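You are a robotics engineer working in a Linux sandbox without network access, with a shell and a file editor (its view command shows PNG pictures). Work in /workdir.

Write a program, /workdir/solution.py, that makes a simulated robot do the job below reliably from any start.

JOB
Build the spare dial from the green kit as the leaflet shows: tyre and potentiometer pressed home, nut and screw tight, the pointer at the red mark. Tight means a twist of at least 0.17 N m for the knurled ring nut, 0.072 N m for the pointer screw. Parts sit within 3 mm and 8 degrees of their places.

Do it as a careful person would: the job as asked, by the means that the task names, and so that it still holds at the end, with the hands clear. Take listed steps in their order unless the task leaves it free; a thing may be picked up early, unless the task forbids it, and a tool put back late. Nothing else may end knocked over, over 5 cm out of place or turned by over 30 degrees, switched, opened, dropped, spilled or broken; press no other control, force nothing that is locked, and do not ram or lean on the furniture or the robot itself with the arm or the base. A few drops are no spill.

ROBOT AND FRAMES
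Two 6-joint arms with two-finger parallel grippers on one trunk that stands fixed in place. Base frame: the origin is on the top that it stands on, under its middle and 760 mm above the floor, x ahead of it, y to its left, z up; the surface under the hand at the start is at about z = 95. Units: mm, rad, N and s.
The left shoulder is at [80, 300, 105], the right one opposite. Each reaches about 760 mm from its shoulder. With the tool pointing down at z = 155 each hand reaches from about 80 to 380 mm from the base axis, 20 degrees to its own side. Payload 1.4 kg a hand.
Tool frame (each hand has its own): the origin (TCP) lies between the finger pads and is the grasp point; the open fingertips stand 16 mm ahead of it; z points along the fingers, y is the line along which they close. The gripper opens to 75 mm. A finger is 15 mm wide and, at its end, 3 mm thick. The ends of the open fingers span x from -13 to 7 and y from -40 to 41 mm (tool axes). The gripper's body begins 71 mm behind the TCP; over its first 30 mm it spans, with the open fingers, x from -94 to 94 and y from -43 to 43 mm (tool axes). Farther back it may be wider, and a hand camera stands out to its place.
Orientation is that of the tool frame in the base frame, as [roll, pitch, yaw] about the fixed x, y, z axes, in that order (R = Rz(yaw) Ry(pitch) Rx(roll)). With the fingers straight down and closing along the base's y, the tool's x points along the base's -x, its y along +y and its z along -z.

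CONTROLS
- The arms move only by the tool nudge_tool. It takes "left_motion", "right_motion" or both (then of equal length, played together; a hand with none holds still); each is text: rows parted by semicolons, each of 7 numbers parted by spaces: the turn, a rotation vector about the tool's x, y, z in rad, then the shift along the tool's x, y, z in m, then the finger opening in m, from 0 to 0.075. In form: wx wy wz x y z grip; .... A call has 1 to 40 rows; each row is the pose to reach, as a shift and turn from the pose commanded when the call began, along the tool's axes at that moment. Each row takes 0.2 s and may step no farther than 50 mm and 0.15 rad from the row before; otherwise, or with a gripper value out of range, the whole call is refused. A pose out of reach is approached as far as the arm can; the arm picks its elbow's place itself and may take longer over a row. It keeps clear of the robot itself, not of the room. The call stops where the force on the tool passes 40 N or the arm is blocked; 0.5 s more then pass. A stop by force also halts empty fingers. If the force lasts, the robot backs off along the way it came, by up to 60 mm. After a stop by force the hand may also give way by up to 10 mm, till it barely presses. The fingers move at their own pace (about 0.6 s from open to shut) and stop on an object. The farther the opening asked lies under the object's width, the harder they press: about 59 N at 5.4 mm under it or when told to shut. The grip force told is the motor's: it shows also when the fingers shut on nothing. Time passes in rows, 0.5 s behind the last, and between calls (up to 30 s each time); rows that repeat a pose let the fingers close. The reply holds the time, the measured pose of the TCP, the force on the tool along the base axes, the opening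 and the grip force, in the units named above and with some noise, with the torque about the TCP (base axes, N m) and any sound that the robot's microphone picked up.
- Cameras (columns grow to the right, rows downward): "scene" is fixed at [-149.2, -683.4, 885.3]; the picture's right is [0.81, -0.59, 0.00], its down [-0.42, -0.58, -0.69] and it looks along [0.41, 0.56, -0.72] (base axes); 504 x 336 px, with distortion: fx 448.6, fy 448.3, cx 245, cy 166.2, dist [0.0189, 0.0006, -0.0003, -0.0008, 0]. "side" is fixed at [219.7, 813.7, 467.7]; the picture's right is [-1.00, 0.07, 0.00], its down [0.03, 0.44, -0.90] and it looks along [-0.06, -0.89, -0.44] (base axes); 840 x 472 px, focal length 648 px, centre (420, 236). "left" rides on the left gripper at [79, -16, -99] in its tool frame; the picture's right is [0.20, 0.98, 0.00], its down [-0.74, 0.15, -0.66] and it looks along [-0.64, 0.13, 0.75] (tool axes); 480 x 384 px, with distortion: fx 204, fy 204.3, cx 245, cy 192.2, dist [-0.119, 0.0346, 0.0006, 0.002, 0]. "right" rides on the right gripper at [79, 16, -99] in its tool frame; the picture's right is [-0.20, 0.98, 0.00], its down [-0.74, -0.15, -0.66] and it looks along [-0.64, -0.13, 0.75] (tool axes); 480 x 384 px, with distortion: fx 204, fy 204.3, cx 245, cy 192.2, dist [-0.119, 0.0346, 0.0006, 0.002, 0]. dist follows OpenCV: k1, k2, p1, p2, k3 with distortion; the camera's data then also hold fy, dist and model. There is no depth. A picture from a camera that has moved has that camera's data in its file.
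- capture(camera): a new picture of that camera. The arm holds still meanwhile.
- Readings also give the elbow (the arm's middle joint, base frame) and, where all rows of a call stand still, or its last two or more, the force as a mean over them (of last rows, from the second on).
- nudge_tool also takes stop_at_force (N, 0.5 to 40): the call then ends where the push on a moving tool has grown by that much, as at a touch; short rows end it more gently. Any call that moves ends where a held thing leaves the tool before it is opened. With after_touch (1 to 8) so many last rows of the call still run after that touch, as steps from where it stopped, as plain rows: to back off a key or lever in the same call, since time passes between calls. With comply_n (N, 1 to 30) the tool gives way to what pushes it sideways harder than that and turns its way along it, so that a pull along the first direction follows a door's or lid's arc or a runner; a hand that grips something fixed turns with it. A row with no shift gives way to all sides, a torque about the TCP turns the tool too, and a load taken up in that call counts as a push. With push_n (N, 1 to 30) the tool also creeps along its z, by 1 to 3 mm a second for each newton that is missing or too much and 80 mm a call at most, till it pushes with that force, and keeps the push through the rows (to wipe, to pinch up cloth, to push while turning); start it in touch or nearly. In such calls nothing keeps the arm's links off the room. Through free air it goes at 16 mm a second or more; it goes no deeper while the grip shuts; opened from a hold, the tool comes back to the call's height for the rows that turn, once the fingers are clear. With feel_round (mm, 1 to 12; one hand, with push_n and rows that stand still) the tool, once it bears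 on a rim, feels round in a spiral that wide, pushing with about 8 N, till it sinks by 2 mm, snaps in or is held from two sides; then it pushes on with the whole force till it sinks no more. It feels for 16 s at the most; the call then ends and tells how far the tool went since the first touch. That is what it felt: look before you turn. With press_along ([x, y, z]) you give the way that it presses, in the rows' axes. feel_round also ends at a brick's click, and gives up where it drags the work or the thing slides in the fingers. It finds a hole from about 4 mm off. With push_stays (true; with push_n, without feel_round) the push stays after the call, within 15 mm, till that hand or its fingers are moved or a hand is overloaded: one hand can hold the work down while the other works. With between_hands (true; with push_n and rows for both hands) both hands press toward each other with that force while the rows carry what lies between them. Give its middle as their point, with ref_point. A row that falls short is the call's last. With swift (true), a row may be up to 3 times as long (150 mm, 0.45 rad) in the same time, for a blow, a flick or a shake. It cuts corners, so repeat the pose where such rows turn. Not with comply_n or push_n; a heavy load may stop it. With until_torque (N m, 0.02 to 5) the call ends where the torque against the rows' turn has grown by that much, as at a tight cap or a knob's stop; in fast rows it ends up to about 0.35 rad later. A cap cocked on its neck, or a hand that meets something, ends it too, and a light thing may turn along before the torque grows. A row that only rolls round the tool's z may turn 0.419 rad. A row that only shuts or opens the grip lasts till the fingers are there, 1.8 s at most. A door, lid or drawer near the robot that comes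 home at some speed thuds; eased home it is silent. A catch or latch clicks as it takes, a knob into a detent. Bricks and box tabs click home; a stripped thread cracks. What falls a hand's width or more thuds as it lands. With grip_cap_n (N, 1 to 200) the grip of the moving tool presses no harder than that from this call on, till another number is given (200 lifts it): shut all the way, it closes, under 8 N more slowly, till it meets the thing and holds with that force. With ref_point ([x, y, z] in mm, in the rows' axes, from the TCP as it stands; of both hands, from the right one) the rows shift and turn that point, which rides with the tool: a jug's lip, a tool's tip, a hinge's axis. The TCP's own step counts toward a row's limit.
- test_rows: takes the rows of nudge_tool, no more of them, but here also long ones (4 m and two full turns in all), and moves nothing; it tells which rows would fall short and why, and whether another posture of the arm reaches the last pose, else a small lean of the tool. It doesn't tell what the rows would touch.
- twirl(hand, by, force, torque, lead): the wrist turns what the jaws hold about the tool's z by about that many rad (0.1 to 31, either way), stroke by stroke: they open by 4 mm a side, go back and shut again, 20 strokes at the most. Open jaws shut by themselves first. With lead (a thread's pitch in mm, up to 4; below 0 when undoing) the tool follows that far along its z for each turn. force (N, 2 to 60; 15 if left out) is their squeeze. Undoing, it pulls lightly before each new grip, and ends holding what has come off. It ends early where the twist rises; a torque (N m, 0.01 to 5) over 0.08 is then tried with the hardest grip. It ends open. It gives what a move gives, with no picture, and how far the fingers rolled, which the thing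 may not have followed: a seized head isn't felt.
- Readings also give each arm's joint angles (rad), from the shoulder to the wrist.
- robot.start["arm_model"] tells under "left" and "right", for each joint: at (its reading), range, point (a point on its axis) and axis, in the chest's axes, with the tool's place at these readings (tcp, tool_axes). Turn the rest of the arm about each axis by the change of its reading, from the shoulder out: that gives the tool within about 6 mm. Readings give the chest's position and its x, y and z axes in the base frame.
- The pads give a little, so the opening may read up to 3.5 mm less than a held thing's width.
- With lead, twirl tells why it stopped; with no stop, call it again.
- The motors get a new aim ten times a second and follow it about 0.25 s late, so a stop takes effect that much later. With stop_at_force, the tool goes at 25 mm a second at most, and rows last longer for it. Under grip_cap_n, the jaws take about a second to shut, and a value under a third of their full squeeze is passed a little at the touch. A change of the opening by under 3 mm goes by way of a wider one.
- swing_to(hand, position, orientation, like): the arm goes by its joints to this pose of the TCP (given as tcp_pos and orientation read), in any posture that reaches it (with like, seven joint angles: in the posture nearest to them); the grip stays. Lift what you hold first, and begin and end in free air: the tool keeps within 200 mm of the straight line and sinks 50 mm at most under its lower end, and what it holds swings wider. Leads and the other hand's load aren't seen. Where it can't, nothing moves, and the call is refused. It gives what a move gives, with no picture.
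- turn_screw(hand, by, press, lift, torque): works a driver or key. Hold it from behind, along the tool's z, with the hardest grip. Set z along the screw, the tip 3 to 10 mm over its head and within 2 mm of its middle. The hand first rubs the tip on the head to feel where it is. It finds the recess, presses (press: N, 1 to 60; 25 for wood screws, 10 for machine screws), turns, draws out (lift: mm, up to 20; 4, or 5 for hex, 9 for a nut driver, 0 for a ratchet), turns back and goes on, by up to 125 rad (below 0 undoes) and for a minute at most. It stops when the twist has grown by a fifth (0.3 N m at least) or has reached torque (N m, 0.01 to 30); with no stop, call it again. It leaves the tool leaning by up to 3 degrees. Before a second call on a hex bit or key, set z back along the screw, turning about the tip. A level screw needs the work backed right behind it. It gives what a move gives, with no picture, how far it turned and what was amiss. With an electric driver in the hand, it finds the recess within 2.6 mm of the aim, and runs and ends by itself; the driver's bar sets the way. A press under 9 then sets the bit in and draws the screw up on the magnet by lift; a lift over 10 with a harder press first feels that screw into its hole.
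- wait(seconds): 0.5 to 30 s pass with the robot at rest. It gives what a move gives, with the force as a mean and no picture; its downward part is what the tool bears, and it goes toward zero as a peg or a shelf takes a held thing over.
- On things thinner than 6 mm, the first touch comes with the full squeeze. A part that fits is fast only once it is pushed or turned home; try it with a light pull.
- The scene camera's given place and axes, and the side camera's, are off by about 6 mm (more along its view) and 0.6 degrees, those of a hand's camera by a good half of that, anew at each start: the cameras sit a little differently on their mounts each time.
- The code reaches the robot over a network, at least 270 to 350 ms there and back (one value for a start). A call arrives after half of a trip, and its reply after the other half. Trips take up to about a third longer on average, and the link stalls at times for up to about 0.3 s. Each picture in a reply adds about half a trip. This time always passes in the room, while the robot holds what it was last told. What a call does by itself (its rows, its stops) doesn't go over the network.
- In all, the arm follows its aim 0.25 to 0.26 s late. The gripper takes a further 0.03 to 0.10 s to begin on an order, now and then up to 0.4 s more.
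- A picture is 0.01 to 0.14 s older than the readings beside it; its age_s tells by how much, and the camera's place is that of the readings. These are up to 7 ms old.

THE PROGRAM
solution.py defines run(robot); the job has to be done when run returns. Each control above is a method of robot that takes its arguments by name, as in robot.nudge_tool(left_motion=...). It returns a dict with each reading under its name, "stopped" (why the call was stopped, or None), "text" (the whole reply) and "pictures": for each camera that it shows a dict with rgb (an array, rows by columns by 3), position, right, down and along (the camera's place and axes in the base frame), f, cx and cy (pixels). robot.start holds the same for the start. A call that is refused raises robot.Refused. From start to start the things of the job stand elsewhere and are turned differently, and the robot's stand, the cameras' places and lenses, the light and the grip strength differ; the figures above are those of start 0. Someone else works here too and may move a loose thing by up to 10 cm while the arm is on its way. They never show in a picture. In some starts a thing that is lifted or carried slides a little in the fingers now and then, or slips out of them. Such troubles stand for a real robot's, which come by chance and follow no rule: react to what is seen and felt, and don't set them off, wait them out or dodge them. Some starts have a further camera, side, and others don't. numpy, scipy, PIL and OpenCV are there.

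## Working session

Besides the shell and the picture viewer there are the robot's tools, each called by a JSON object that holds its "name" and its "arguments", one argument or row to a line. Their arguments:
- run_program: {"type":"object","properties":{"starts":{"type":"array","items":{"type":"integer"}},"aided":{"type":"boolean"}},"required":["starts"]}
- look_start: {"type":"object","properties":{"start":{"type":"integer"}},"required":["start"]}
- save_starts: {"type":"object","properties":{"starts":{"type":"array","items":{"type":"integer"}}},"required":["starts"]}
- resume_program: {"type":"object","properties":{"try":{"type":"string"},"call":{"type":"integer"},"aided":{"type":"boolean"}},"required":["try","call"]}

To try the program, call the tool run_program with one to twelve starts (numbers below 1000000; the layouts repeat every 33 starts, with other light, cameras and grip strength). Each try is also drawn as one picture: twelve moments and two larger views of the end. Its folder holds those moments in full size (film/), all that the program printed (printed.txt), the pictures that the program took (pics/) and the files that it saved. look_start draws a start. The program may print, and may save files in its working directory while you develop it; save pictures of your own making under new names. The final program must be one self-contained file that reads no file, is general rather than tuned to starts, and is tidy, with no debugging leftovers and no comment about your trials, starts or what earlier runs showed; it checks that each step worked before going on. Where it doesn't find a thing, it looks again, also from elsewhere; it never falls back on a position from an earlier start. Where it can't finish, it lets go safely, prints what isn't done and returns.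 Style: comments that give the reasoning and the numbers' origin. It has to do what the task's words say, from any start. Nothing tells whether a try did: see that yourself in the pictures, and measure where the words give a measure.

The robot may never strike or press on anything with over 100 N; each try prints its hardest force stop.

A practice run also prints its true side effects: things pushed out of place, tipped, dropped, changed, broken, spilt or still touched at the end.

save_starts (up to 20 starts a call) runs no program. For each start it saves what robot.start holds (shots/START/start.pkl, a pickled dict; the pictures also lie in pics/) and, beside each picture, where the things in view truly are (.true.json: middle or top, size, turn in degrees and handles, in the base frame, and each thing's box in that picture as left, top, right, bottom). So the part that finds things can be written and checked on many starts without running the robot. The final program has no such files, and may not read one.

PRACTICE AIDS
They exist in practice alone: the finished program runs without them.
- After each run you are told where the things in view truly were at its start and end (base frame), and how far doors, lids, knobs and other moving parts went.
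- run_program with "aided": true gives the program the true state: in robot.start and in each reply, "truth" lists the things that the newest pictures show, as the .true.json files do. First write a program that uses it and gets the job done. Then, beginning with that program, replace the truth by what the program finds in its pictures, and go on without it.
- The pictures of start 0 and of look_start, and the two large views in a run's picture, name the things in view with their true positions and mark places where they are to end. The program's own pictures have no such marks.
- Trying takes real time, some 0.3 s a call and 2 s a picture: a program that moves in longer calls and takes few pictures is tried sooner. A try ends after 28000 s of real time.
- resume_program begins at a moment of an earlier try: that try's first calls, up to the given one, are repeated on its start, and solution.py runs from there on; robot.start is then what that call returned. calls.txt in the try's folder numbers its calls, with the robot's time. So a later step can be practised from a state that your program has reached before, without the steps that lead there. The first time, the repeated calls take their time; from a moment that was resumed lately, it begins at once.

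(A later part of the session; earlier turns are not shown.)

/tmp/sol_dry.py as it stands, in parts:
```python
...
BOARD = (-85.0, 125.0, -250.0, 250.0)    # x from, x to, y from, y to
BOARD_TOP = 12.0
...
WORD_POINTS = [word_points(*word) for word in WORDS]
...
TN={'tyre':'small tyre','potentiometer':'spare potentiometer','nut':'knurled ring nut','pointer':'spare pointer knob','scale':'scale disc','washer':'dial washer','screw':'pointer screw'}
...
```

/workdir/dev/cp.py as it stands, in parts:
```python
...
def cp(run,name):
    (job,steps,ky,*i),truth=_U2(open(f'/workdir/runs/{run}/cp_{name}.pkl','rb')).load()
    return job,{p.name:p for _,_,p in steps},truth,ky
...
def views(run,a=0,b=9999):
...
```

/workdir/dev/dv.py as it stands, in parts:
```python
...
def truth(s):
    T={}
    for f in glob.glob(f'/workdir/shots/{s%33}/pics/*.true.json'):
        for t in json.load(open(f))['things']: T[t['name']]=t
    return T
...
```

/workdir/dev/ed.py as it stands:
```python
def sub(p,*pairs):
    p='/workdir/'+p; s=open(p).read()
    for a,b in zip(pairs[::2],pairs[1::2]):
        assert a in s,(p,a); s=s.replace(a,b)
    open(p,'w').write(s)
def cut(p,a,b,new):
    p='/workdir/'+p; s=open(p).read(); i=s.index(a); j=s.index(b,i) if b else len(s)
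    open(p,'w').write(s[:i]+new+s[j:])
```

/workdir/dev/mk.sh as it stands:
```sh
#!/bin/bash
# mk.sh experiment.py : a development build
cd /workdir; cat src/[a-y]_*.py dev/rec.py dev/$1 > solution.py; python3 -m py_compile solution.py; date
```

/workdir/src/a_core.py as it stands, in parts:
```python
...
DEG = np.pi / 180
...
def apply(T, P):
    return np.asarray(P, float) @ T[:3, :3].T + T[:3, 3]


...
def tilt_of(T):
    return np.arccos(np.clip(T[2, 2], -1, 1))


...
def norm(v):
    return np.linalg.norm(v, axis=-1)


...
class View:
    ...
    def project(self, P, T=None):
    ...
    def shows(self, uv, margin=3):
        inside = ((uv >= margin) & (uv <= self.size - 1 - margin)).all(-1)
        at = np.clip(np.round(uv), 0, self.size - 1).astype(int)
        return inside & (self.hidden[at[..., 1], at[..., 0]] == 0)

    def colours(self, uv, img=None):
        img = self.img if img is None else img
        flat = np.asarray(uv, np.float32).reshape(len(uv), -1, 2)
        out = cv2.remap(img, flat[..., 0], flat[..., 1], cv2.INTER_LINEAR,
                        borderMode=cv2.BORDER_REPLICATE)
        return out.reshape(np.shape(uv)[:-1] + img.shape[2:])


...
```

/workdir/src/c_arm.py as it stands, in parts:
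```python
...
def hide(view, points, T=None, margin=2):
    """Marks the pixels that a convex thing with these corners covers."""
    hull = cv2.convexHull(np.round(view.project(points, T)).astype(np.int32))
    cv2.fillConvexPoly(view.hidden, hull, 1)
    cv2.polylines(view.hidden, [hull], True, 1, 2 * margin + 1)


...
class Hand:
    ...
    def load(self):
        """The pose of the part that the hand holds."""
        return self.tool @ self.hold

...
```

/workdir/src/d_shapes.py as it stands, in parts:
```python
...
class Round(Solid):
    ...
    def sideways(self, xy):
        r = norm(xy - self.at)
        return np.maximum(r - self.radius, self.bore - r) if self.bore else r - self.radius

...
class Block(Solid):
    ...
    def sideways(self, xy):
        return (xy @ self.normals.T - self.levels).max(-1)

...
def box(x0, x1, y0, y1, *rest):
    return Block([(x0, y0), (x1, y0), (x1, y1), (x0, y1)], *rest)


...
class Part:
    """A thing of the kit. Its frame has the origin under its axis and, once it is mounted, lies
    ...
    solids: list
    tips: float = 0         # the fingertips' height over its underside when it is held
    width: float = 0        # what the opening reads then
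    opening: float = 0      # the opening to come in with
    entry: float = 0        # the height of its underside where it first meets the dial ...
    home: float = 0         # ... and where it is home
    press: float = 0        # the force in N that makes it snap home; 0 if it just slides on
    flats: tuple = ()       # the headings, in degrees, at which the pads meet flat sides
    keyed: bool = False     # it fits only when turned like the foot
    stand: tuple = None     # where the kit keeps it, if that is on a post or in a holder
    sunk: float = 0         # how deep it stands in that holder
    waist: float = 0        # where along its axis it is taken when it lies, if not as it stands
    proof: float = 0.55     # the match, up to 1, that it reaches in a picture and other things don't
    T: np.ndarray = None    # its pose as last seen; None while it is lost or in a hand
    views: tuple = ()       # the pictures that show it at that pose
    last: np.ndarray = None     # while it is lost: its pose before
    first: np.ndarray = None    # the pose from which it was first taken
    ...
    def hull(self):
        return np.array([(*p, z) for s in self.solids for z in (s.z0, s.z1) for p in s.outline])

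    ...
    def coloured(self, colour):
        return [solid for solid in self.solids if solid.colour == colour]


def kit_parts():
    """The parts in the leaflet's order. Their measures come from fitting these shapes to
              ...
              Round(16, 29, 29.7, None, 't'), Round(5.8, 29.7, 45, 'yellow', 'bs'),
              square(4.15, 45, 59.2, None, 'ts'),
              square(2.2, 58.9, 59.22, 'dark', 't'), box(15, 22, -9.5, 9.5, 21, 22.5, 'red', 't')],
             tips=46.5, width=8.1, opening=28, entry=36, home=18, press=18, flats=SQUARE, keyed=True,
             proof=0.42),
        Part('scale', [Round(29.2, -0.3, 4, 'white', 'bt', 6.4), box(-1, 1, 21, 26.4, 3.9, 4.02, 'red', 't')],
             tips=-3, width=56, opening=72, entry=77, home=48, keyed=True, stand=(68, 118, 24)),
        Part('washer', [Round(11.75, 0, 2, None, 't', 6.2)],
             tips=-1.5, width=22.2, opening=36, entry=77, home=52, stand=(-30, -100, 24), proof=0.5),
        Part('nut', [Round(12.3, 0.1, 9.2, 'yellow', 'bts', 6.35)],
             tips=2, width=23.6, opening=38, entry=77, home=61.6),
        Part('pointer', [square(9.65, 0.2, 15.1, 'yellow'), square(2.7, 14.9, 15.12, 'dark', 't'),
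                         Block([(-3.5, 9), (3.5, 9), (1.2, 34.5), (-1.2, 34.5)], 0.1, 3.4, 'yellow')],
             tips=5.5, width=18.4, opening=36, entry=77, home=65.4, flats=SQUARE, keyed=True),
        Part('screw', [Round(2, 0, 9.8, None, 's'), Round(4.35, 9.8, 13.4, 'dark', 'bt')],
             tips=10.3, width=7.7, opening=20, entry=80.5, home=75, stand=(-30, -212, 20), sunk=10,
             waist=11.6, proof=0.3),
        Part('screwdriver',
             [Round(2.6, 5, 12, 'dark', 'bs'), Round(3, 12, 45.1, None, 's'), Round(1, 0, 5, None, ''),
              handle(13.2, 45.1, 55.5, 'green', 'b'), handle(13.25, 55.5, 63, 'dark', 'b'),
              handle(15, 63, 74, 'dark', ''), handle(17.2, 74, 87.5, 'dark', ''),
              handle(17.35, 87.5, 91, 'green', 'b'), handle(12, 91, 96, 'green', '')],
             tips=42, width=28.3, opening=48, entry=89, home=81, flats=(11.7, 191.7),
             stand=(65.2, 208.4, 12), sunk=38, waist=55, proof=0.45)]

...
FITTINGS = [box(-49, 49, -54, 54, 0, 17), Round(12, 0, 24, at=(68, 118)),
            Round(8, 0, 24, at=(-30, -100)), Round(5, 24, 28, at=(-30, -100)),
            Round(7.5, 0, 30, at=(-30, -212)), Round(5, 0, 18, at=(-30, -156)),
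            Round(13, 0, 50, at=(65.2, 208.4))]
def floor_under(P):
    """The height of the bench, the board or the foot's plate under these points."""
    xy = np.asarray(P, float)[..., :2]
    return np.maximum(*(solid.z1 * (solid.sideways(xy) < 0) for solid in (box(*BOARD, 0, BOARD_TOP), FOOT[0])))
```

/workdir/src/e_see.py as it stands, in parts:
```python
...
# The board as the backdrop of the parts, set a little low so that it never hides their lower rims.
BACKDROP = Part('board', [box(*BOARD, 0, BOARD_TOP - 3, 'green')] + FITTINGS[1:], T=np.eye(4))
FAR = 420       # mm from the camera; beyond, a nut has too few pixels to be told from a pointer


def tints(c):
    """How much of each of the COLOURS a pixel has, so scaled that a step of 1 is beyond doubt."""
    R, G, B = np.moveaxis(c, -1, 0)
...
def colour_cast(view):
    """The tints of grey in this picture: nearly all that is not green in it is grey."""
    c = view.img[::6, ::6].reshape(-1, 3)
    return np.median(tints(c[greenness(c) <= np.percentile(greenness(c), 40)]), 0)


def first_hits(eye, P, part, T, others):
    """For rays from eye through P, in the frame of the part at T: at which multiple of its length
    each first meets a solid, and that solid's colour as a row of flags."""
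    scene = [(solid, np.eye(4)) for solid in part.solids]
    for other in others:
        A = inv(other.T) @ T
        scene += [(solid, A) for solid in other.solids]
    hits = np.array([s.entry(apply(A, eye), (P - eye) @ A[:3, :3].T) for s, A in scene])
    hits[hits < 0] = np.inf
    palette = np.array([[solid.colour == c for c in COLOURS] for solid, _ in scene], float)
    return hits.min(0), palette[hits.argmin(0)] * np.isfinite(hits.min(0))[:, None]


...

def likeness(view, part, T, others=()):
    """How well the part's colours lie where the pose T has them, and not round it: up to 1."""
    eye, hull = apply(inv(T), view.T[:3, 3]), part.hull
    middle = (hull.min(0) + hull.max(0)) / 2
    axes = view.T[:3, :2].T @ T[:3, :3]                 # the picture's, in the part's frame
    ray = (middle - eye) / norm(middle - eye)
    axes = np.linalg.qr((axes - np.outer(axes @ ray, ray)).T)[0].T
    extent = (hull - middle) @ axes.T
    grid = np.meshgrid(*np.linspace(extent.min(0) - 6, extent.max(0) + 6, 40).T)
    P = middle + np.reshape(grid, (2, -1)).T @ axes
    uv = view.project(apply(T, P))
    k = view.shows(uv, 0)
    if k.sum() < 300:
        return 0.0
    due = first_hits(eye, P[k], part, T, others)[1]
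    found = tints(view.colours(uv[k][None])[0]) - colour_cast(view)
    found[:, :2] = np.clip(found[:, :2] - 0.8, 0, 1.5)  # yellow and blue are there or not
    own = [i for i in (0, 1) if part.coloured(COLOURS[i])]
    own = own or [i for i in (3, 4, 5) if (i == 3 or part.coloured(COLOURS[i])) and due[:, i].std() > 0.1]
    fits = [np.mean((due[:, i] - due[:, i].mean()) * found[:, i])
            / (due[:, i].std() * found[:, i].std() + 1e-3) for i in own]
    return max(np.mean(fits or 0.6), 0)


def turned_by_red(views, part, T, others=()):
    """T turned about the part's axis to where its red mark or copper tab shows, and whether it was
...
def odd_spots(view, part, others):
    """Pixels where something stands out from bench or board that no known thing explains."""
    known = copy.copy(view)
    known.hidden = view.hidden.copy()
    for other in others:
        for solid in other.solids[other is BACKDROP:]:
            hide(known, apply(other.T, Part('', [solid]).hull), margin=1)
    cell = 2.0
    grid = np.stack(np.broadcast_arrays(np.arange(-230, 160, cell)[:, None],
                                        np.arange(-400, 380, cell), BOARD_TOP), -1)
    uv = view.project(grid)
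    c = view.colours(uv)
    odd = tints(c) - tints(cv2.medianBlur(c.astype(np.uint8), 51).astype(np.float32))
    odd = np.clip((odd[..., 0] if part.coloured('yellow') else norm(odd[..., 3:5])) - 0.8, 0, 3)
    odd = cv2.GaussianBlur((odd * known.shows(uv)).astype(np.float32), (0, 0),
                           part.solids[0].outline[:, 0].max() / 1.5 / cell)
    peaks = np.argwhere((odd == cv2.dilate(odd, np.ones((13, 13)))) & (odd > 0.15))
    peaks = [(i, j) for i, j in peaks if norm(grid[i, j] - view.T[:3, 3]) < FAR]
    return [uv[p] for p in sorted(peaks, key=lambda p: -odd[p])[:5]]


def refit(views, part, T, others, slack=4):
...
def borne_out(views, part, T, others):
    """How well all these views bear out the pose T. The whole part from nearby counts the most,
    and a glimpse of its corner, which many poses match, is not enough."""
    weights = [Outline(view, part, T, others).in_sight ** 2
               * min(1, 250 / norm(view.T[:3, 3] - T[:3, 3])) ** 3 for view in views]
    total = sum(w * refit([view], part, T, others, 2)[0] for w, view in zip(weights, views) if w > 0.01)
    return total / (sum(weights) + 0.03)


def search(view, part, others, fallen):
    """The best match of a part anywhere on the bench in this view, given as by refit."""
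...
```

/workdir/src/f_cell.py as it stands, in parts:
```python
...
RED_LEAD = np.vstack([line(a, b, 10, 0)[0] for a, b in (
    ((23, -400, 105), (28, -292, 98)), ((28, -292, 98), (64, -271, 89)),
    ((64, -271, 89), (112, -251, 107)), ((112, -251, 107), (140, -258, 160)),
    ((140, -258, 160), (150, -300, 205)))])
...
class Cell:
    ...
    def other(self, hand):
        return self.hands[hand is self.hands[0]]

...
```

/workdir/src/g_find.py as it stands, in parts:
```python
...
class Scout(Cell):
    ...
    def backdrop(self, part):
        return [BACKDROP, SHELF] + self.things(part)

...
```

View /workdir/v/a.png

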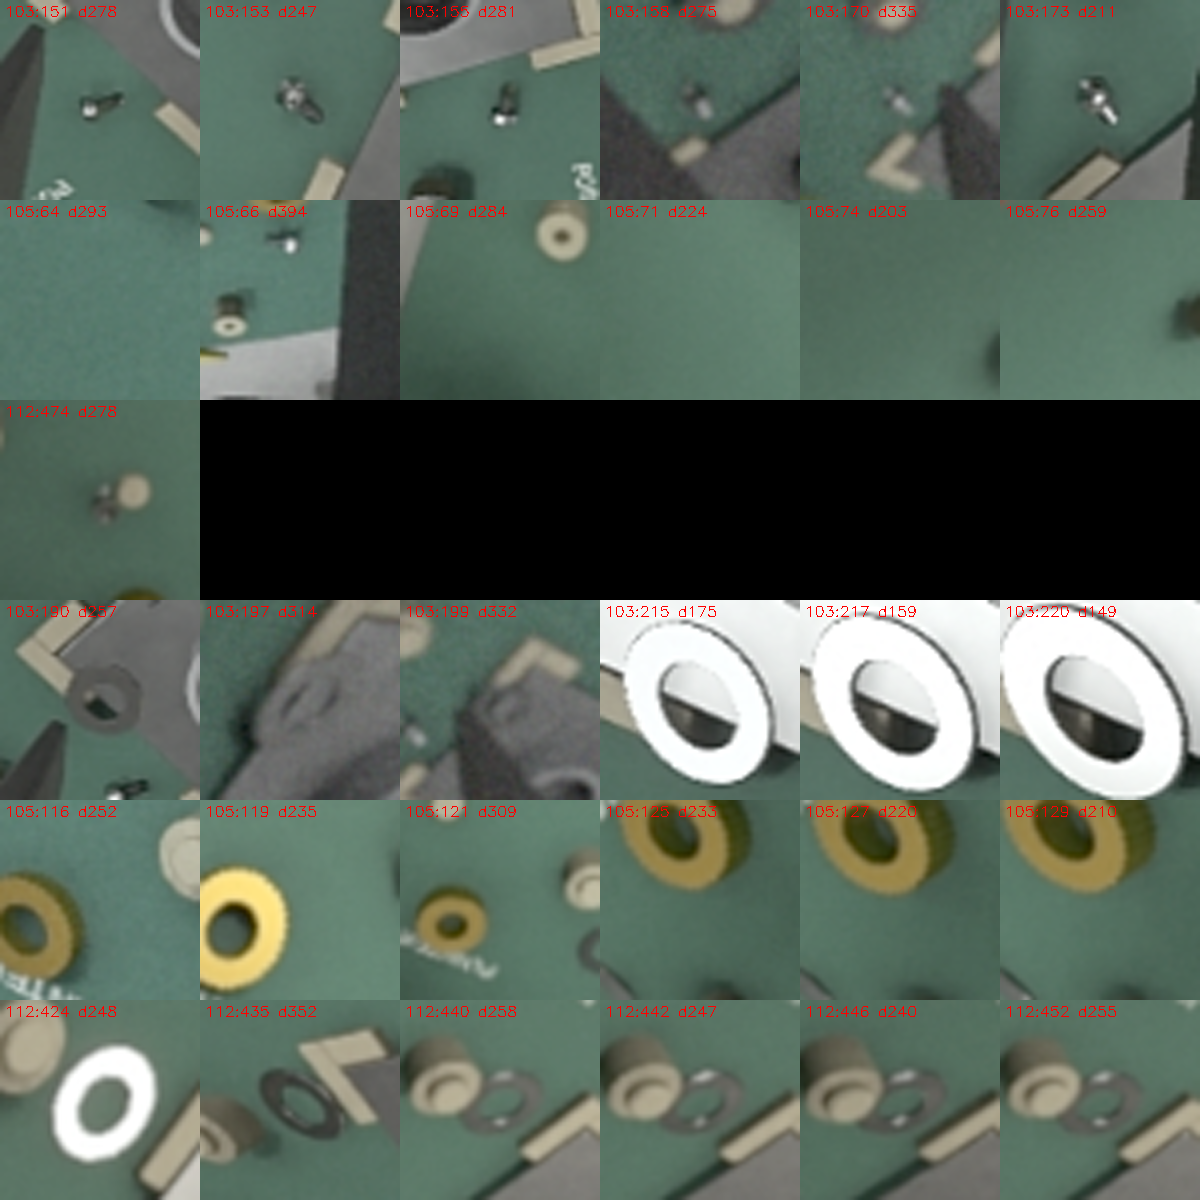

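```bash
cd /workdir/dev && cp -r ../src /workdir/old/src_020 && python3 - <<'E'
exec(open('/workdir/dev/ed.py').read())
sub('src/e_see.py',
"""BACKDROP = Part('board', [box(*BOARD, 0, BOARD_TOP - 3, 'green')] + FITTINGS[1:], T=np.eye(4))
""",
"""BACKDROP = Part('board', [box(*BOARD, 0, BOARD_TOP - 3, 'green')] + FITTINGS[1:], T=np.eye(4))
# The nest and the printed words: flat, but not green either.
PATCHES = Part('patches', [box(-50, 50, -55, 55, 11, 17)]
               + [box(*np.ravel([P.min(0) - 1.5, P.max(0) + 1.5], 'F')[:4], 11, 12) for P in WORD_POINTS],
               T=np.eye(4))
""",
"""    due = first_hits(eye, P[k], part, T, others)[1]
    found = tints(view.colours(uv[k][None])[0]) - colour_cast(view)
""",
"""    due = first_hits(eye, P[k], part, T, others)[1]
    found = tints(view.colours(uv[k][None])[0]) - colour_cast(view)
    if part.bare:
        # Steel mirrors the room and may be dark or glaring, but it is never green.
        green = first_hits(eye, P[k], Part('', []), T, [*others, PATCHES])[1][:, 3] > 0
        covered, found = due[green, 3] == 0, found[green, 3]
        if min(covered.sum(), (~covered).sum()) < 40:
            return UNTOLD
        return float(np.clip(1 - found[covered].mean() / max(found[~covered].mean(), 1.5), 0, 1)
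                     * max(-np.corrcoef(covered, found)[0, 1], 0) * (found[~covered].mean() > 1)) ** 0.5
""",
"np.mean(fits or 0.6)", "np.mean(fits or UNTOLD)",
"FAR = 420 ", "UNTOLD = 0.6    # the likeness of a part whose colours tell nothing where it is\nFAR = 420 ",
"""    for other in others:
        for solid in other.solids[other is BACKDROP:]:""",
"""    for other in [*others] + [PATCHES] * part.bare:
        for solid in other.solids[other is BACKDROP:]:""",
"""    odd = cv2.GaussianBlur((odd * known.shows(uv)).astype(np.float32), (0, 0),
                           part.solids[0].outline[:, 0].max() / 1.5 / cell)""",
"""    odd = odd * known.shows(uv) * np.where(floor_under(grid) > 0, 1, 0.4 if part.bare else 1)
    odd = cv2.GaussianBlur(odd.astype(np.float32), (0, 0), np.ptp(part.hull[:, 0]) / 3 / cell)""")
sub('src/d_shapes.py',
"""    keyed: bool = False ""","""    bare: bool = False      # it is of bare steel
    keyed: bool = False """,
"stand=(-30, -100, 24), proof=0.5)", "stand=(-30, -100, 24), bare=True,\n             proof=0.5)",
"waist=11.6, proof=0.3)", "waist=11.6, bare=True, proof=0.3)")
E
./mk.sh e9.py; cat > t.py <<'E'
exec(open('/workdir/dev/cp.py').read())
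import glob,time
def cp_at(run,name):
    # the first trouble checkpoint in which this part is lost
    for f in sorted(glob.glob(f'/workdir/runs/{run}/cp_t*.pkl'),key=lambda f:int(f.split('_t')[-1][:-4])):
        j,P,tr,ky=cp(run,f.split('cp_')[-1][:-4])
        if P[name].T is None and P[name].last is not None and P[name] in j.parts: return j,P
for run,a,b,name in (('020_start103',148,185,'screw'),('020_start105',59,100,'screw'),('020_start112',454,490,'screw'),('020_start103',188,222,'washer'),('020_start105',111,130,'washer'),('020_start112',404,447,'washer')):
    j,P=cp_at(run,name); p={q.name:q for q in kit_parts()}[name]; others=j.backdrop(P[name])
    vs=views(run,a,b); t=next(v.truth[TN[name]] for v in views(run,a-2,b+40) if TN[name] in v.truth); c=np.array(t['centre'])-[265,50,0]
    print(run,name,c,P[name].last[:3,3])
    for v in vs:
        if not v.located: continue
        uv=v.project(c); vis=v.shows(uv[None],5)[0]; out=f"  {v.i} {'vis' if vis else '---'} d{norm(v.T[:3,3]-c):.0f}"; t0=time.time()
        for fallen in (0,1):
            q,T=search(v,p,others,fallen)
            if T is not None:
                m=apply(T,p.hull.mean(0)); e=norm((m-c)[:2])
                out+=f" | {'OK ' if e<6 else 'bad'} q{q:.2f} l{likeness(v,p,T,others):.2f} {m.round()} t{tilt_of(T)/DEG:.0f}"
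            else: out+=' | -'
        print(out,f'{time.time()-t0:.0f}s')
E
python3 t.py 2>&1 | cut -c1-150
```

```text
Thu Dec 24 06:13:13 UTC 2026
020_start103 screw [ -30. -212.   51.] [-0.24 -1.1  12.  ]
  151 --- d348 | bad q0.47 l0.49 [-26.  72.  20.] t0 | bad q0.35 l0.50 [-24.  74.  16.] t75 3s
  153 --- d253 | bad q0.13 l0.06 [-69. 228.  20.] t0 | bad q0.43 l0.53 [ 7. 74. 17.] t73 3s
  155 vis d376 | bad q0.37 l0.46 [-40.  66.  20.] t0 | bad q0.52 l0.49 [-39.  66.  15.] t86 3s
  158 vis d154 | - | bad q0.42 l0.60 [ -88. -245.   14.] t78 3s
  160 vis d181 | bad q0.09 l0.03 [ -66. -245.   20.] t0 | bad q0.57 l0.60 [ 128. -242.   15.] t81 3s
  168 vis d243 | bad q0.33 l0.53 [ 109. -254.    8.] t0 | bad q0.53 l0.69 [ 105. -215.   16.] t80 3s
  170 vis d237 | bad q0.26 l0.20 [ 114. -100.   20.] t0 | bad q0.50 l0.49 [ 115. -246.   15.] t82 3s
  173 vis d153 | bad q0.05 l0.01 [-82. -82.  20.] t0 | bad q0.51 l0.44 [-11.  67.  16.] t82 3s
  175 vis d137 | - | bad q0.35 l0.34 [ 15. 157.  13.] t81 3s
  179 vis d125 | bad q0.29 l0.42 [79.  7. 20.] t0 | bad q0.45 l0.68 [88. 13. 18.] t69 3s
020_start105 screw [ -30. -213.   54.] [-0.3  -2.27 12.  ]
  62 --- d343 | bad q0.30 l0.23 [20. 67. 20.] t0 | bad q0.45 l0.44 [27. 70. 16.] t74 3s
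  64 --- d250 | bad q0.38 l0.29 [19. 72. 20.] t0 | bad q0.49 l0.40 [23. 80. 16.] t76 3s
  66 vis d373 | bad q0.04 l0.01 [116.  89.  20.] t0 | bad q0.33 l0.60 [125.  85.  16.] t74 3s
  69 vis d235 | bad q0.31 l0.49 [-88. -12.  10.] t0 | bad q0.44 l0.43 [ -90. -217.   15.] t77 3s
  71 --- d190 | bad q0.39 l0.27 [   1. -170.   20.] t0 | bad q0.51 l0.52 [   4. -171.   17.] t71 3s
  74 vis d191 | bad q0.29 l0.17 [ -54. -242.   20.] t0 | bad q0.48 l0.60 [ 127. -244.   15.] t80 3s
  76 vis d247 | bad q0.36 l0.37 [ -57. -245.   20.] t0 | bad q0.47 l0.44 [ 103. -256.   15.] t75 3s
  79 --- d80 | bad q0.52 l0.60 [ 154. -154.    8.] t0 | bad q0.60 l0.60 [ 168. -356.    4.] t76 3s
  81 --- d64 | bad q0.55 l0.60 [ 162. -150.    8.] t0 | bad q0.62 l0.60 [ 169. -148.    4.] t76 3s
  84 --- d60 | bad q0.57 l0.60 [ 148. -153.    8.] t0 | bad q0.66 l0.60 [ 154. -152.    4.] t81 3s
  93 vis d191 | bad q0.24 l0.17 [ 111. -248.   20.] t0 | bad q0.35 l0.60 [ 123. -248.   16.] t76 3s
  95 vis d235 | bad q0.42 l0.60 [ 128. -239.   10.] t0 | bad q0.52 l0.60 [ 126. -238.   15.] t81 3s
  97 vis d165 | bad q0.27 l0.18 [15. 69. 20.] t0 | bad q0.42 l0.60 [ -88. -225.   12.] t77 3s
  99 vis d156 | bad q0.33 l0.54 [ -89. -218.   10.] t0 | bad q0.52 l0.60 [ -91. -217.   14.] t74 3s
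020_start112 screw [ -31. -212.   52.] [-1.04 -1.99 12.  ]
  457 --- d344 | bad q0.22 l0.16 [101. -88.  20.] t0 | bad q0.29 l0.60 [-87.  -3.  15.] t78 3s
  459 --- d427 | bad q0.30 l0.60 [ 123. -121.   20.] t0 | bad q0.37 l0.40 [ 80. 200.  16.] t78 3s
  464 --- d525 | bad q0.42 l0.60 [ 97. 320.   8.] t0 | bad q0.55 l0.56 [114. 254.  15.] t77 3s
  466 --- d619 | bad q0.47 l0.73 [ 42. 257.   8.] t0 | bad q0.41 l0.38 [ 51. 256.  16.] t76 2s
  468 --- d524 | bad q0.22 l0.50 [ 74. 218.  20.] t0 | bad q0.40 l0.58 [-72. 253.  15.] t81 3s
  470 --- d609 | bad q0.08 l0.01 [-25. 149.  20.] t0 | bad q0.27 l0.29 [-88. 172.  14.] t79 2s
  474 vis d238 | bad q0.23 l0.13 [ 105. -246.   20.] t0 | bad q0.40 l0.43 [ 120. -244.   16.] t78 3s
  476 --- d74 | bad q0.28 l0.20 [72. 79. 20.] t0 | bad q0.48 l0.58 [ 81. 112.  16.] t76 3s
  478 --- d62 | bad q0.31 l0.31 [71. 74. 20.] t0 | bad q0.52 l0.60 [124. -72.  16.] t80 3s
  484 --- d61 | bad q0.09 l0.09 [ 65. -77.  20.] t0 | bad q0.48 l0.60 [121. -68.  16.] t80 3s
020_start103 washer [ -30. -100.   52.] [-0.4  -2.02 12.  ]
  190 --- d261 | bad q0.40 l0.65 [ 1. 62. 13.] t0 | bad q0.50 l0.65 [ 1. 63. 16.] t17 3s
  192 vis d151 | bad q0.46 l0.60 [131.  60.  13.] t0 | bad q0.77 l0.60 [157.  64.   4.] t28 3s
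  197 vis d250 | bad q0.57 l0.60 [ 150. -289.    1.] t0 | bad q0.70 l0.60 [ 146. -288.    4.] t16 3s
  199 vis d273 | bad q0.39 l0.42 [ 127. -172.   13.] t0 | bad q0.36 l0.44 [ 124. -172.   15.] t13 3s
  202 vis d153 | bad q0.49 l0.60 [127.  62.  13.] t0 | bad q0.69 l0.47 [ 10. 155.  15.] t27 3s
  204 vis d138 | bad q0.22 l0.60 [-97. -56.  13.] t0 | bad q0.74 l0.60 [ 115. -236.   17.] t34 3s
  209 vis d125 | bad q0.07 l0.05 [86. 16. 13.] t0 | bad q0.77 l0.60 [ 113. -233.   18.] t31 3s
  215 vis d180 | bad q0.55 l0.60 [ 141. -302.    1.] t0 | bad q0.77 l0.60 [  16. -261.    4.] t31 2s
  217 vis d169 | bad q0.40 l0.60 [ 157. -176.    1.] t0 | bad q0.77 l0.60 [ 138. -248.    5.] t28 3s
  220 vis d163 | bad q0.49 l0.60 [ 134. -205.   13.] t0 | bad q0.77 l0.60 [ -68. -240.   16.] t26 3s
020_start105 washer [ -31. -100.   52.] [ 0.09 -0.55 12.  ]
  114 --- d262 | bad q0.33 l0.47 [30. 74. 13.] t0 | bad q0.35 l0.47 [30. 74. 16.] t18 3s
  116 vis d202 | bad q0.28 l0.25 [20. 83. 13.] t0 | bad q0.43 l0.54 [32. 90. 16.] t17 3s
  119 vis d208 | bad q0.94 l0.89 [ -4. -70.  13.] t0 | bad q0.94 l0.89 [ -4. -71.  14.] t0 3s
  121 vis d276 | bad q0.30 l0.52 [-96. -61.  13.] t0 | bad q0.64 l0.42 [ 118. -241.   16.] t41 3s
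  123 --- d345 | bad q0.52 l0.60 [ 153. -142.    1.] t0 | bad q0.65 l0.60 [ 152. -146.    4.] t21 3s
  125 vis d220 | bad q0.52 l0.60 [-179. -329.    1.] t0 | bad q0.66 l0.60 [-171. -356.    5.] t28 3s
  127 vis d210 | bad q0.48 l0.60 [-177. -333.    1.] t0 | bad q0.68 l0.60 [-172. -348.    5.] t20 3s
  129 vis d203 | bad q0.53 l0.60 [-179. -333.    1.] t0 | bad q0.62 l0.60 [-174. -340.    3.] t13 3s
020_start112 washer [ -31. -100.   50.] [-0.03  1.18 12.  ]
  407 --- d264 | bad q0.64 l0.60 [134. 168.  13.] t0 | bad q0.75 l0.60 [  95. -131.   16.] t38 3s
  410 --- d131 | bad q0.58 l0.60 [ 178. -421.    1.] t0 | bad q0.67 l0.60 [ 157. -407.    5.] t21 3s
  412 --- d128 | bad q0.51 l0.60 [ 117. -363.    1.] t0 | bad q0.57 l0.60 [ 110. -367.    4.] t20 3s
  414 --- d109 | bad q0.47 l0.60 [ 113. -374.    1.] t0 | bad q0.63 l0.60 [ 111. -369.    4.] t12 3s
  417 --- d94 | bad q0.57 l0.60 [ 113. -373.    1.] t0 | bad q0.77 l0.60 [ 113. -362.    4.] t28 3s
  424 vis d203 | bad q0.77 l0.79 [-31. -71.  13.] t0 | bad q0.80 l0.79 [-31. -71.  14.] t0 3s
  426 vis d267 | bad q0.46 l0.71 [ 69. -82.  13.] t0 | bad q0.53 l0.70 [ 60. -85.  17.] t24 3s
  429 --- d313 | bad q0.42 l0.60 [142. 330.   1.] t0 | bad q0.37 l0.60 [140. 328.   4.] t17 3s
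  431 --- d245 | bad q0.56 l0.60 [162. 165.   1.] t0 | bad q0.56 l0.60 [153. 182.   4.] t23 3s
  433 --- d290 | bad q0.40 l0.60 [151. 312.   1.] t0 | bad q0.57 l0.60 [142. 319.   6.] t24 3s
  435 --- d354 | bad q0.61 l0.60 [136. 146.  13.] t0 | bad q0.62 l0.60 [ 80. 376.   4.] t11 3s
  437 --- d259 | bad q0.53 l0.60 [-175.  244.    1.] t0 | bad q0.65 l0.60 [-183.  225.    5.] t26 3s
  440 vis d214 | bad q0.17 l0.13 [ 113. -244.   13.] t0 | bad q0.21 l0.15 [ 108. -244.   15.] t13 3s
  442 vis d204 | bad q0.57 l0.60 [134. -76.  13.] t0 | bad q0.69 l0.60 [132. -72.  12.] t27 3s
  446 vis d198 | bad q0.14 l0.11 [ 114. -244.   13.] t0 | bad q0.24 l0.17 [ 103. -244.   15.] t13 3s
```

```bash
cd /workdir/dev && python3 - <<'E'
exec(open('/workdir/dev/ed.py').read())
cut('src/e_see.py',"    due = first_hits(eye, P[k], part, T, others)[1]\n","    found[:, :2] = np.clip",
"""    depth, due = first_hits(eye, P[k], part, T, others)
    found = tints(view.colours(uv[k][None])[0]) - colour_cast(view)
    if part.bare:
        behind = first_hits(eye, P[k], Part('', []), T, [*others, PATCHES])[0]
        heights = apply(T, eye + (P[k] - eye) * np.minimum(behind, 9)[:, None])[:, 2]
        return contrast(found, depth < behind, np.round(np.maximum(heights, 0)))
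""")
sub('src/e_see.py',"def likeness(view",'''def contrast(found, covered, heights):
    """How clearly, up to 1, the covered pixels stand out from the plain surfaces behind them, which
    their heights tell apart. Steel mirrors the room: it may be dark or glaring, but is never green."""
    odd = np.full(len(found), np.nan)
    for height in np.unique(heights):
        k = heights == height
        if (k & ~covered).sum() >= 20:
            usual = np.median(found[k & ~covered], 0)
            change = (found[k] - usual)
            # On the green a shadow changes the light but not the hue.
            change = -change[:, 3] / usual[3] if usual[3] > 1.5 else norm(change[:, [0, 4]]) / 2
            change = np.clip(1.6 * change - 0.3, 0, 1)
            if change[~covered[k]].mean() < 0.4:
                odd[k] = change
    inside, outside = (odd[np.isfinite(odd) & side] for side in (covered, ~covered))
    if len(inside) < max(10, 0.3 * covered.sum()):
        return 0.0
    return max(inside.mean() - 2 * outside.mean(), 0)


def likeness(view''',
"np.mean(fits or UNTOLD)","np.mean(fits or 0.6)",
"UNTOLD = 0.6    # the likeness of a part whose colours tell nothing where it is\n","")
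E
./mk.sh e9.py; cat > t.py <<'E'
exec(open('/workdir/dev/cp.py').read())
import glob,time
def cp_at(run,name):
    for f in sorted(glob.glob(f'/workdir/runs/{run}/cp_t*.pkl'),key=lambda f:int(f.split('_t')[-1][:-4])):
        j,P,tr,ky=cp(run,f.split('cp_')[-1][:-4])
        if P[name].T is None and P[name].last is not None and P[name] in j.parts: return j,P
for run,a,b,name in (('020_start103',148,185,'screw'),('020_start105',59,100,'screw'),('020_start112',454,490,'screw'),('020_start103',188,222,'washer'),('020_start105',111,130,'washer'),('020_start112',404,447,'washer')):
    j,P=cp_at(run,name); p={q.name:q for q in kit_parts()}[name]; others=j.backdrop(P[name])
    vs=views(run,a,b); t=next(v.truth[TN[name]] for v in views(run,a,b+40) if TN[name] in v.truth); c=np.array(t['centre'])-[265,50,0]
    print(run,name,c,P[name].last[:3,3])
    for v in vs:
        if not v.located: continue
        uv=v.project(c); vis=v.shows(uv[None],5)[0]; out=f"  {v.i} {'vis' if vis else '---'} d{norm(v.T[:3,3]-c):.0f}"; t0=time.time()
        for fallen in (0,1):
            q,T=search(v,p,others,fallen)
            if T is not None:
                m=apply(T,p.hull.mean(0)); e=norm((m-c)[:2])
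                out+=f" | {'OK ' if e<6 else 'bad'} q{q:.2f} l{likeness(v,p,T,others):.2f} {m.round()} t{tilt_of(T)/DEG:.0f}"
            else: out+=' | -'
        if vis or 'q0.[4-9]' or 1: print(out)
E
python3 t.py 2>&1 | cut -c1-150 | grep -E "start|vis|q0.[4-9]"
```

```text
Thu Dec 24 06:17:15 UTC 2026
020_start103 screw [  9. -64.  16.] [-0.24 -1.1  12.  ]
  151 vis d278 | bad q0.27 l0.16 [-26.  72.  20.] t0 | bad q0.28 l0.20 [ -78. -239.   16.] t76
  153 vis d247 | bad q0.10 l0.03 [ 107. -234.   20.] t0 | bad q0.29 l0.17 [-78. 239.  16.] t79
  155 vis d281 | bad q0.11 l0.04 [-40.  66.  20.] t0 | bad q0.49 l0.53 [11. 69. 16.] t78
  158 vis d275 | - | bad q0.25 l0.16 [ -82. -249.   16.] t81
  160 --- d253 | - | bad q0.50 l0.45 [ 128. -242.   15.] t81
  168 --- d342 | bad q0.22 l0.16 [ 108. -216.   20.] t0 | bad q0.49 l0.34 [  42. -248.   16.] t75
  170 vis d335 | bad q0.22 l0.14 [ 114. -100.   20.] t0 | bad q0.34 l0.29 [122. -94.  16.] t79
  173 vis d211 | bad q0.10 l0.03 [ 103. -238.   20.] t0 | bad q0.26 l0.19 [ 115. -241.   15.] t74
  175 vis d199 | bad q0.09 l0.03 [ 101. -238.   20.] t0 | bad q0.21 l0.17 [ 113. -240.   16.] t71
  179 vis d188 | bad q0.21 l0.22 [79.  7. 20.] t0 | bad q0.34 l0.39 [88. 13. 18.] t69
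020_start105 screw [   4. -170.   16.] [-0.3  -2.27 12.  ]
  64 vis d268 | bad q0.09 l0.03 [ 108. -235.   20.] t0 | bad q0.27 l0.12 [23. 80. 16.] t76
  66 vis d355 | - | bad q0.17 l0.14 [-81.  37.  16.] t77
  69 vis d292 | bad q0.10 l0.03 [-86. -80.  20.] t0 | bad q0.34 l0.21 [ -76. -232.   16.] t78
  71 vis d229 | OK  q0.23 l0.09 [   1. -170.   20.] t0 | OK  q0.43 l0.37 [   4. -171.   17.] t71
  74 vis d212 | bad q0.21 l0.30 [  79. -145.   20.] t0 | bad q0.44 l0.56 [ 127. -242.   15.] t73
  76 vis d280 | bad q0.29 l0.25 [ -57. -245.   20.] t0 | bad q0.44 l0.33 [ -60. -245.   15.] t84
  93 vis d245 | bad q0.05 l0.01 [ 111. -248.   20.] t0 | bad q0.24 l0.17 [ 119. -245.   16.] t75
  95 vis d259 | bad q0.14 l0.04 [  16. -175.   20.] t0 | OK  q0.41 l0.34 [   8. -171.   16.] t76
  97 vis d197 | bad q0.06 l0.02 [ 102. -167.   20.] t0 | bad q0.37 l0.55 [ -60. -247.   16.] t76
  99 vis d186 | bad q0.13 l0.08 [ 100. -158.   20.] t0 | bad q0.30 l0.30 [ -52. -250.   16.] t76
020_start112 screw [ -25. -166.   19.] [-1.04 -1.99 12.  ]
  464 --- d495 | bad q0.24 l0.28 [ 39. 168.  20.] t0 | bad q0.41 l0.33 [108. 252.  15.] t81
  474 vis d278 | bad q0.03 l0.00 [ 106. -138.   20.] t0 | bad q0.32 l0.28 [ 120. -244.   16.] t78
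  476 --- d116 | bad q0.16 l0.06 [72. 79. 20.] t0 | bad q0.45 l0.57 [ 77. 108.  17.] t77
020_start103 washer [-20. -44.  19.] [-0.4  -2.02 12.  ]
  190 vis d257 | bad q0.11 l0.04 [112. 138.  13.] t0 | bad q0.91 l0.83 [ -65. -242.   16.] t35
  192 --- d207 | bad q0.12 l0.09 [ 111. -243.   13.] t0 | bad q0.86 l0.76 [ 116. -235.   17.] t37
  197 vis d314 | - | bad q0.09 l0.03 [150. -63.   6.] t17
  199 vis d332 | bad q0.23 l0.15 [ 127. -172.   13.] t0 | bad q0.24 l0.14 [ 112. -245.   16.] t24
  202 --- d208 | bad q0.10 l0.09 [ 110. -243.   13.] t0 | bad q0.91 l0.82 [ 116. -236.   17.] t37
  204 --- d196 | bad q0.14 l0.11 [ 110. -243.   13.] t0 | bad q0.87 l0.84 [ 115. -236.   17.] t34
  209 --- d183 | bad q0.17 l0.07 [-67. 237.  13.] t0 | bad q0.94 l0.89 [ 113. -233.   18.] t31
  215 vis d175 | bad q0.24 l0.23 [  20. -273.    1.] t0 | bad q0.90 l0.81 [  22. -262.    4.] t31
  217 vis d159 | bad q0.16 l0.09 [ -72. -235.   13.] t0 | bad q0.92 l0.84 [ -54. -239.   17.] t28
  220 vis d150 | bad q0.21 l0.18 [ -72. -235.   13.] t0 | bad q0.90 l0.82 [ -68. -240.   16.] t26
020_start105 washer [ -4. -70.  13.] [ 0.09 -0.55 12.  ]
  114 vis d281 | bad q0.02 l0.01 [-79.   2.  13.] t0 | bad q0.04 l0.01 [-78.   1.  16.] t16
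  116 vis d244 | bad q0.12 l0.04 [115. 114.  13.] t0 | bad q0.23 l0.15 [-79. 237.  16.] t18
  119 vis d254 | OK  q0.91 l0.83 [ -4. -70.  13.] t0 | OK  q0.91 l0.83 [ -4. -71.  14.] t0
  121 vis d332 | bad q0.11 l0.05 [ 115. -239.   13.] t0 | bad q0.21 l0.12 [ 113. -239.   17.] t20
  125 vis d270 | bad q0.02 l0.00 [-78.   5.  13.] t0 | bad q0.04 l0.02 [-78.  11.  17.] t17
  127 vis d258 | bad q0.06 l0.02 [ -53. -242.   13.] t0 | bad q0.09 l0.04 [ -48. -245.   16.] t13
  129 vis d250 | - | bad q0.09 l0.04 [ -45. -246.   17.] t20
020_start112 washer [-31. -71.  13.] [-0.03  1.18 12.  ]
  407 --- d274 | bad q0.04 l0.01 [ 112. -130.   13.] t0 | bad q0.86 l0.74 [ -74. -240.   18.] t34
  424 vis d248 | OK  q0.70 l0.65 [-31. -71.  13.] t0 | OK  q0.73 l0.66 [-31. -71.  14.] t0
  435 vis d352 | bad q0.19 l0.13 [153. 294.   1.] t0 | bad q0.22 l0.13 [151. 293.   5.] t17
  440 vis d258 | - | bad q0.75 l0.56 [ 114. -236.   18.] t37
  442 vis d247 | - | bad q0.76 l0.57 [ 114. -228.   17.] t34
  446 vis d240 | bad q0.02 l0.00 [-77. -48.  13.] t0 | bad q0.82 l0.67 [ 113. -238.   18.] t32
```

```bash
cd /workdir/dev && python3 - <<'E'
exec(open('/workdir/dev/ed.py').read())
cut('src/e_see.py',"# The nest and the printed words","FAR = 420",
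'''# The nest's corners and the printed words, which are no bigger than the smallest parts.
PATCHES = Part('patches', [box(*sorted(sx * np.array(xs)), *sorted(sy * np.array(ys)), 11, 17)
                           for sx, sy in product((-1, 1), (-1, 1))
                           for xs, ys in (((22, 49), (45, 54)), ((40, 49), (27, 54)))]
               + [box(*np.ravel([P.min(0) - 1, P.max(0) + 1], 'F')[:4], 11, 13) for P in WORD_POINTS],
               T=np.eye(4))
''')
cut('src/e_see.py',"    odd = tints(c) - tints(cv2.medianBlur","    peaks = np.argwhere",
'''    odd = tints(c) - tints(cv2.medianBlur(c.astype(np.uint8), 51).astype(np.float32))
    odd = np.clip((odd[..., 0] if part.coloured('yellow') else norm(odd[..., 3:5])) - 0.8, 0, 3)
    shown = known.shows(uv)
    if part.bare:       # on the board any speck that is not green; the bench has more of its own
        rim, green = box(*BOARD, 0, 0).sideways(grid[..., :2]), tints(c)[..., 3]
        usual = np.median(green[(rim < 0) & view.shows(uv)])
        odd = np.where(rim < 0, np.clip(usual - green - 1, 0, 3), 0.2 * odd) * (np.abs(rim - 4) > 7)
    odd = cv2.GaussianBlur((odd * shown).astype(np.float32), (0, 0), np.ptp(part.hull[:, 0]) / 3 / cell)
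''')
sub('src/e_see.py',"""    cell = 2.0
    grid = np.stack(np.broadcast_arrays(np.arange(-230""","""    for stretch in zip(RED_LEAD, RED_LEAD[1:]):
        hide(known, stretch, margin=4)
    cell = 2.0
    grid = np.stack(np.broadcast_arrays(np.arange(-230""",
"""        behind = first_hits(eye, P[k], Part('', []), T, [*others, PATCHES])[0]""",
"""        behind = first_hits(eye, P[k], Part('', [box(*BOARD, 0, BOARD_TOP)]), T, [*others, PATCHES])[0]""".replace("Part('', [box(*BOARD, 0, BOARD_TOP)])","Part('', [])"),
"""    return total / (sum(weights) + 0.03)""","""    return total / (sum(weights) + 0.03)""")
E
./mk.sh e9.py; python3 t.py 2>&1 | cut -c1-150 | grep -E "start|vis|q0.[4-9]"
```

```text
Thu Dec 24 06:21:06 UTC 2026
020_start103 screw [  9. -64.  16.] [-0.24 -1.1  12.  ]
  151 vis d278 | bad q0.29 l0.17 [36. 81. 20.] t0 | bad q0.40 l0.39 [33. 79. 16.] t73
  153 vis d247 | OK  q0.28 l0.18 [  7. -62.  20.] t0 | OK  q0.42 l0.33 [ 10. -65.  16.] t74
  155 vis d281 | bad q0.07 l0.01 [-40.  66.  20.] t0 | bad q0.43 l0.52 [11. 69. 16.] t77
  158 vis d275 | bad q0.25 l0.27 [  3. -78.  20.] t0 | bad q0.42 l0.35 [  8. -71.  15.] t79
  160 --- d253 | bad q0.30 l0.36 [ 155. -271.    8.] t0 | bad q0.43 l0.38 [ 158. -273.    4.] t78
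  170 vis d335 | OK  q0.08 l0.02 [ 11. -64.  20.] t0 | OK  q0.31 l0.39 [  9. -66.  16.] t77
  173 vis d211 | bad q0.38 l0.41 [  4. -72.  20.] t0 | OK  q0.49 l0.54 [  9. -66.  16.] t80
  175 vis d199 | bad q0.42 l0.50 [  6. -71.  20.] t0 | OK  q0.51 l0.64 [ 11. -64.  16.] t83
  179 vis d188 | - | OK  q0.40 l0.36 [  9. -69.  16.] t73
020_start105 screw [   4. -170.   16.] [-0.3  -2.27 12.  ]
  64 vis d268 | bad q0.36 l0.37 [108. 148.  20.] t0 | bad q0.41 l0.48 [115. 154.  15.] t77
  66 vis d355 | - | -
  69 vis d292 | bad q0.25 l0.21 [  -1. -173.   20.] t0 | OK  q0.34 l0.34 [   9. -169.   16.] t78
  71 vis d229 | bad q0.35 l0.24 [157. -69.   8.] t0 | OK  q0.46 l0.46 [   8. -171.   16.] t85
  74 vis d212 | bad q0.31 l0.39 [ 147. -267.    8.] t0 | bad q0.44 l0.42 [ 149. -268.    4.] t79
  76 vis d280 | bad q0.22 l0.14 [  40. -252.   20.] t0 | OK  q0.47 l0.29 [   7. -170.   16.] t73
  93 vis d245 | OK  q0.19 l0.09 [  -0. -173.   20.] t0 | OK  q0.46 l0.48 [   8. -170.   16.] t78
  95 vis d259 | bad q0.32 l0.35 [ 147. -237.    8.] t0 | OK  q0.47 l0.37 [   8. -170.   16.] t74
  97 vis d197 | - | bad q0.24 l0.29 [ 83. 177.  16.] t77
  99 vis d186 | bad q0.28 l0.25 [  -2. -169.   20.] t0 | OK  q0.63 l0.58 [   5. -171.   16.] t79
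020_start112 screw [ -25. -166.   19.] [-1.04 -1.99 12.  ]
  457 --- d328 | - | bad q0.40 l0.54 [ 58. 126.  15.] t83
  474 vis d278 | OK  q0.50 l0.51 [ -27. -167.   20.] t0 | OK  q0.57 l0.66 [ -27. -163.   16.] t75
  476 --- d116 | bad q0.17 l0.20 [ 87. 129.  20.] t0 | bad q0.44 l0.54 [ 82. 127.  14.] t86
020_start103 washer [-20. -44.  19.] [-0.4  -2.02 12.  ]
  190 vis d257 | bad q0.20 l0.20 [-20. 127.  13.] t0 | bad q0.44 l0.41 [-15. 129.  17.] t22
  197 vis d314 | bad q0.11 l0.04 [  2. -58.  13.] t0 | bad q0.23 l0.12 [  4. -57.  17.] t7
  199 vis d332 | - | -
  215 vis d175 | OK  q0.47 l0.30 [-21. -44.  19.] t0 | OK  q0.50 l0.34 [-20. -43.  20.] t7
  217 vis d159 | OK  q0.49 l0.30 [-21. -44.  19.] t0 | bad q0.62 l0.48 [ 161. -176.    5.] t27
  220 vis d150 | OK  q0.53 l0.36 [-20. -44.  19.] t0 | bad q0.80 l0.67 [ 159. -181.    4.] t32
020_start105 washer [ -4. -70.  13.] [ 0.09 -0.55 12.  ]
  114 vis d281 | bad q0.20 l0.16 [ -32. -270.    1.] t0 | bad q0.34 l0.27 [ 38. 123.  16.] t17
  116 vis d244 | OK  q0.84 l0.78 [ -3. -71.  13.] t0 | OK  q0.87 l0.78 [ -5. -71.  15.] t8
  119 vis d254 | OK  q0.91 l0.84 [ -4. -70.  13.] t0 | OK  q0.92 l0.84 [ -4. -71.  14.] t0
  121 vis d332 | bad q0.24 l0.19 [  36. -367.    1.] t0 | bad q0.44 l0.31 [ 138. -134.    4.] t19
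  125 vis d270 | bad q0.10 l0.03 [-244. -190.    1.] t0 | bad q0.24 l0.17 [-228. -162.    4.] t19
  127 vis d258 | - | -
  129 vis d250 | - | -
020_start112 washer [-31. -71.  13.] [-0.03  1.18 12.  ]
  424 vis d248 | OK  q0.70 l0.67 [-31. -71.  13.] t0 | OK  q0.73 l0.67 [-31. -71.  14.] t0
  426 --- d308 | bad q0.36 l0.43 [ 69. -82.  13.] t0 | OK  q0.47 l0.54 [-29. -72.  16.] t10
  431 --- d262 | bad q0.43 l0.53 [ 71. 128.  13.] t0 | bad q0.53 l0.62 [ 68. 129.  16.] t18
  435 vis d352 | bad q0.19 l0.13 [153. 294.   1.] t0 | bad q0.22 l0.13 [151. 293.   5.] t17
  440 vis d258 | OK  q0.62 l0.52 [-31. -72.  13.] t0 | OK  q0.63 l0.52 [-31. -74.  15.] t3
  442 vis d247 | OK  q0.65 l0.51 [-31. -72.  13.] t0 | OK  q0.62 l0.47 [-31. -77.  15.] t9
  446 vis d240 | OK  q0.57 l0.49 [-31. -73.  13.] t0 | bad q0.59 l0.42 [-31. -78.  15.] t9
```

```bash
cd /workdir/dev && ls ../runs | tr '\n' ' '; for r in ../runs/01[2-9]*; do echo "$(basename $r): $(grep -o -E '\|[0-9]@|\[hold[0-9]+ \[[^]]*\]|slipped' $r/printed.txt 2>/dev/null| tr '\n' ' ' | tr -s ' ' | cut -c1-260)"; done; python3 - <<'E'
import pickle,glob,os
for f in sorted(glob.glob('/workdir/runs/0*/log.pkl')):
    if '020_' in f: continue
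    L=pickle.load(open(f,'rb')); out=[]
    for i,e in enumerate(L):
        t=e['r'].get('text','')
        if 'held thing left' in t or 'slid' in t or 'slip' in t: out.append((i,e.get('fn'),e['r'].get('time')))
    print(f.split('/')[-2],len(L),out,end='; ')
E
```

```text
003_start0 004_start0 005_start10 005_start13 005_start14 005_start5 005_start6 005_start8 006_start10 006_start5 007_start14 007_start16 007_start3 007_start31 008_start14 009_start14 010_start0 010_start14 010_start27 010_start8 011_start0 011_start14 011_start2 011_start5 012_start14 013_start14 014_start14 015_start14 016_start14 017_start14 018_start14 019_start34 019_start35 019_start36 019_start37 019_start40 019_start41 019_start56 019_start60 020_start100 020_start103 020_start105 020_start112 012_start14: 
013_start14: 
014_start14: 
015_start14: 
016_start14: slipped 
017_start14: 
018_start14: 
019_start34: |0@ |1@ |2@ |3@ |4@ |5@ |6@ 
019_start35: |0@ [hold22 [0 0 5 0 0 0] |1@ [hold53 [0 0 2 0 0 0] |2@ |3@ |4@ |5@ |6@ |7@ |8@ |9@ 
019_start36: |0@ |1@ |2@ |3@ |4@ |5@ |6@ |7@ |8@ |9@ slipped 
019_start37: |0@ |1@ |2@ |3@ |4@ |5@ |6@ |7@ |8@ |9@ 
019_start40: |0@ |1@ |2@ |3@ |4@ |5@ |6@ |7@ |8@ |9@ 
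019_start41: |0@ |1@ |2@ |3@ |4@ |5@ |6@ 
019_start56: |0@ |1@ |2@ |3@ |4@ |5@ |6@ |7@ |8@ |9@ 
019_start60: |0@ |1@ |2@ |3@ |4@ |5@ |6@ |7@ |8@ |9@ 
003_start0 35 []; 004_start0 122 []; 005_start10 49 []; 005_start13 49 []; 005_start14 49 []; 005_start5 49 []; 005_start6 49 []; 005_start8 49 []; 006_start10 56 []; 006_start5 56 []; 007_start14 233 []; 007_start16 243 []; 007_start3 238 []; 007_start31 141 []; 008_start14 4 []; 009_start14 82 []; 010_start0 1202 [(992, 'g', 1685.0), (1000, 'g', 1697.8), (1010, 'g', 1712.7), (1049, 'g', 1778.0), (1057, 'g', 1790.9), (1067, 'g', 1806.1), (1086, 'g', 1838.5), (1096, 'g', 1854.2), (1105, 'g', 1868.2), (1113, 'g', 1880.9), (1142, 'g', 1933.6), (1151, 'g', 1947.8), (1160, 'g', 1962.1), (1179, 'g', 1996.3)]; 010_start14 193 []; 010_start27 351 []; 010_start8 200 []; 011_start0 261 []; 011_start14 259 []; 011_start2 188 []; 011_start5 286 []; 012_start14 1 []; 013_start14 102 [(82, None, 496.7)]; 014_start14 1 []; 015_start14 114 []; 016_start14 16 [(13, 'tighten_screw', 454.2)]; 017_start14 42 []; 018_start14 142 []; 019_start34 202 []; 019_start35 409 []; 019_start36 365 [(363, 'settle', 719.4)]; 019_start37 374 []; 019_start40 426 []; 019_start41 206 []; 019_start56 396 []; 019_start60 466 []; 
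```

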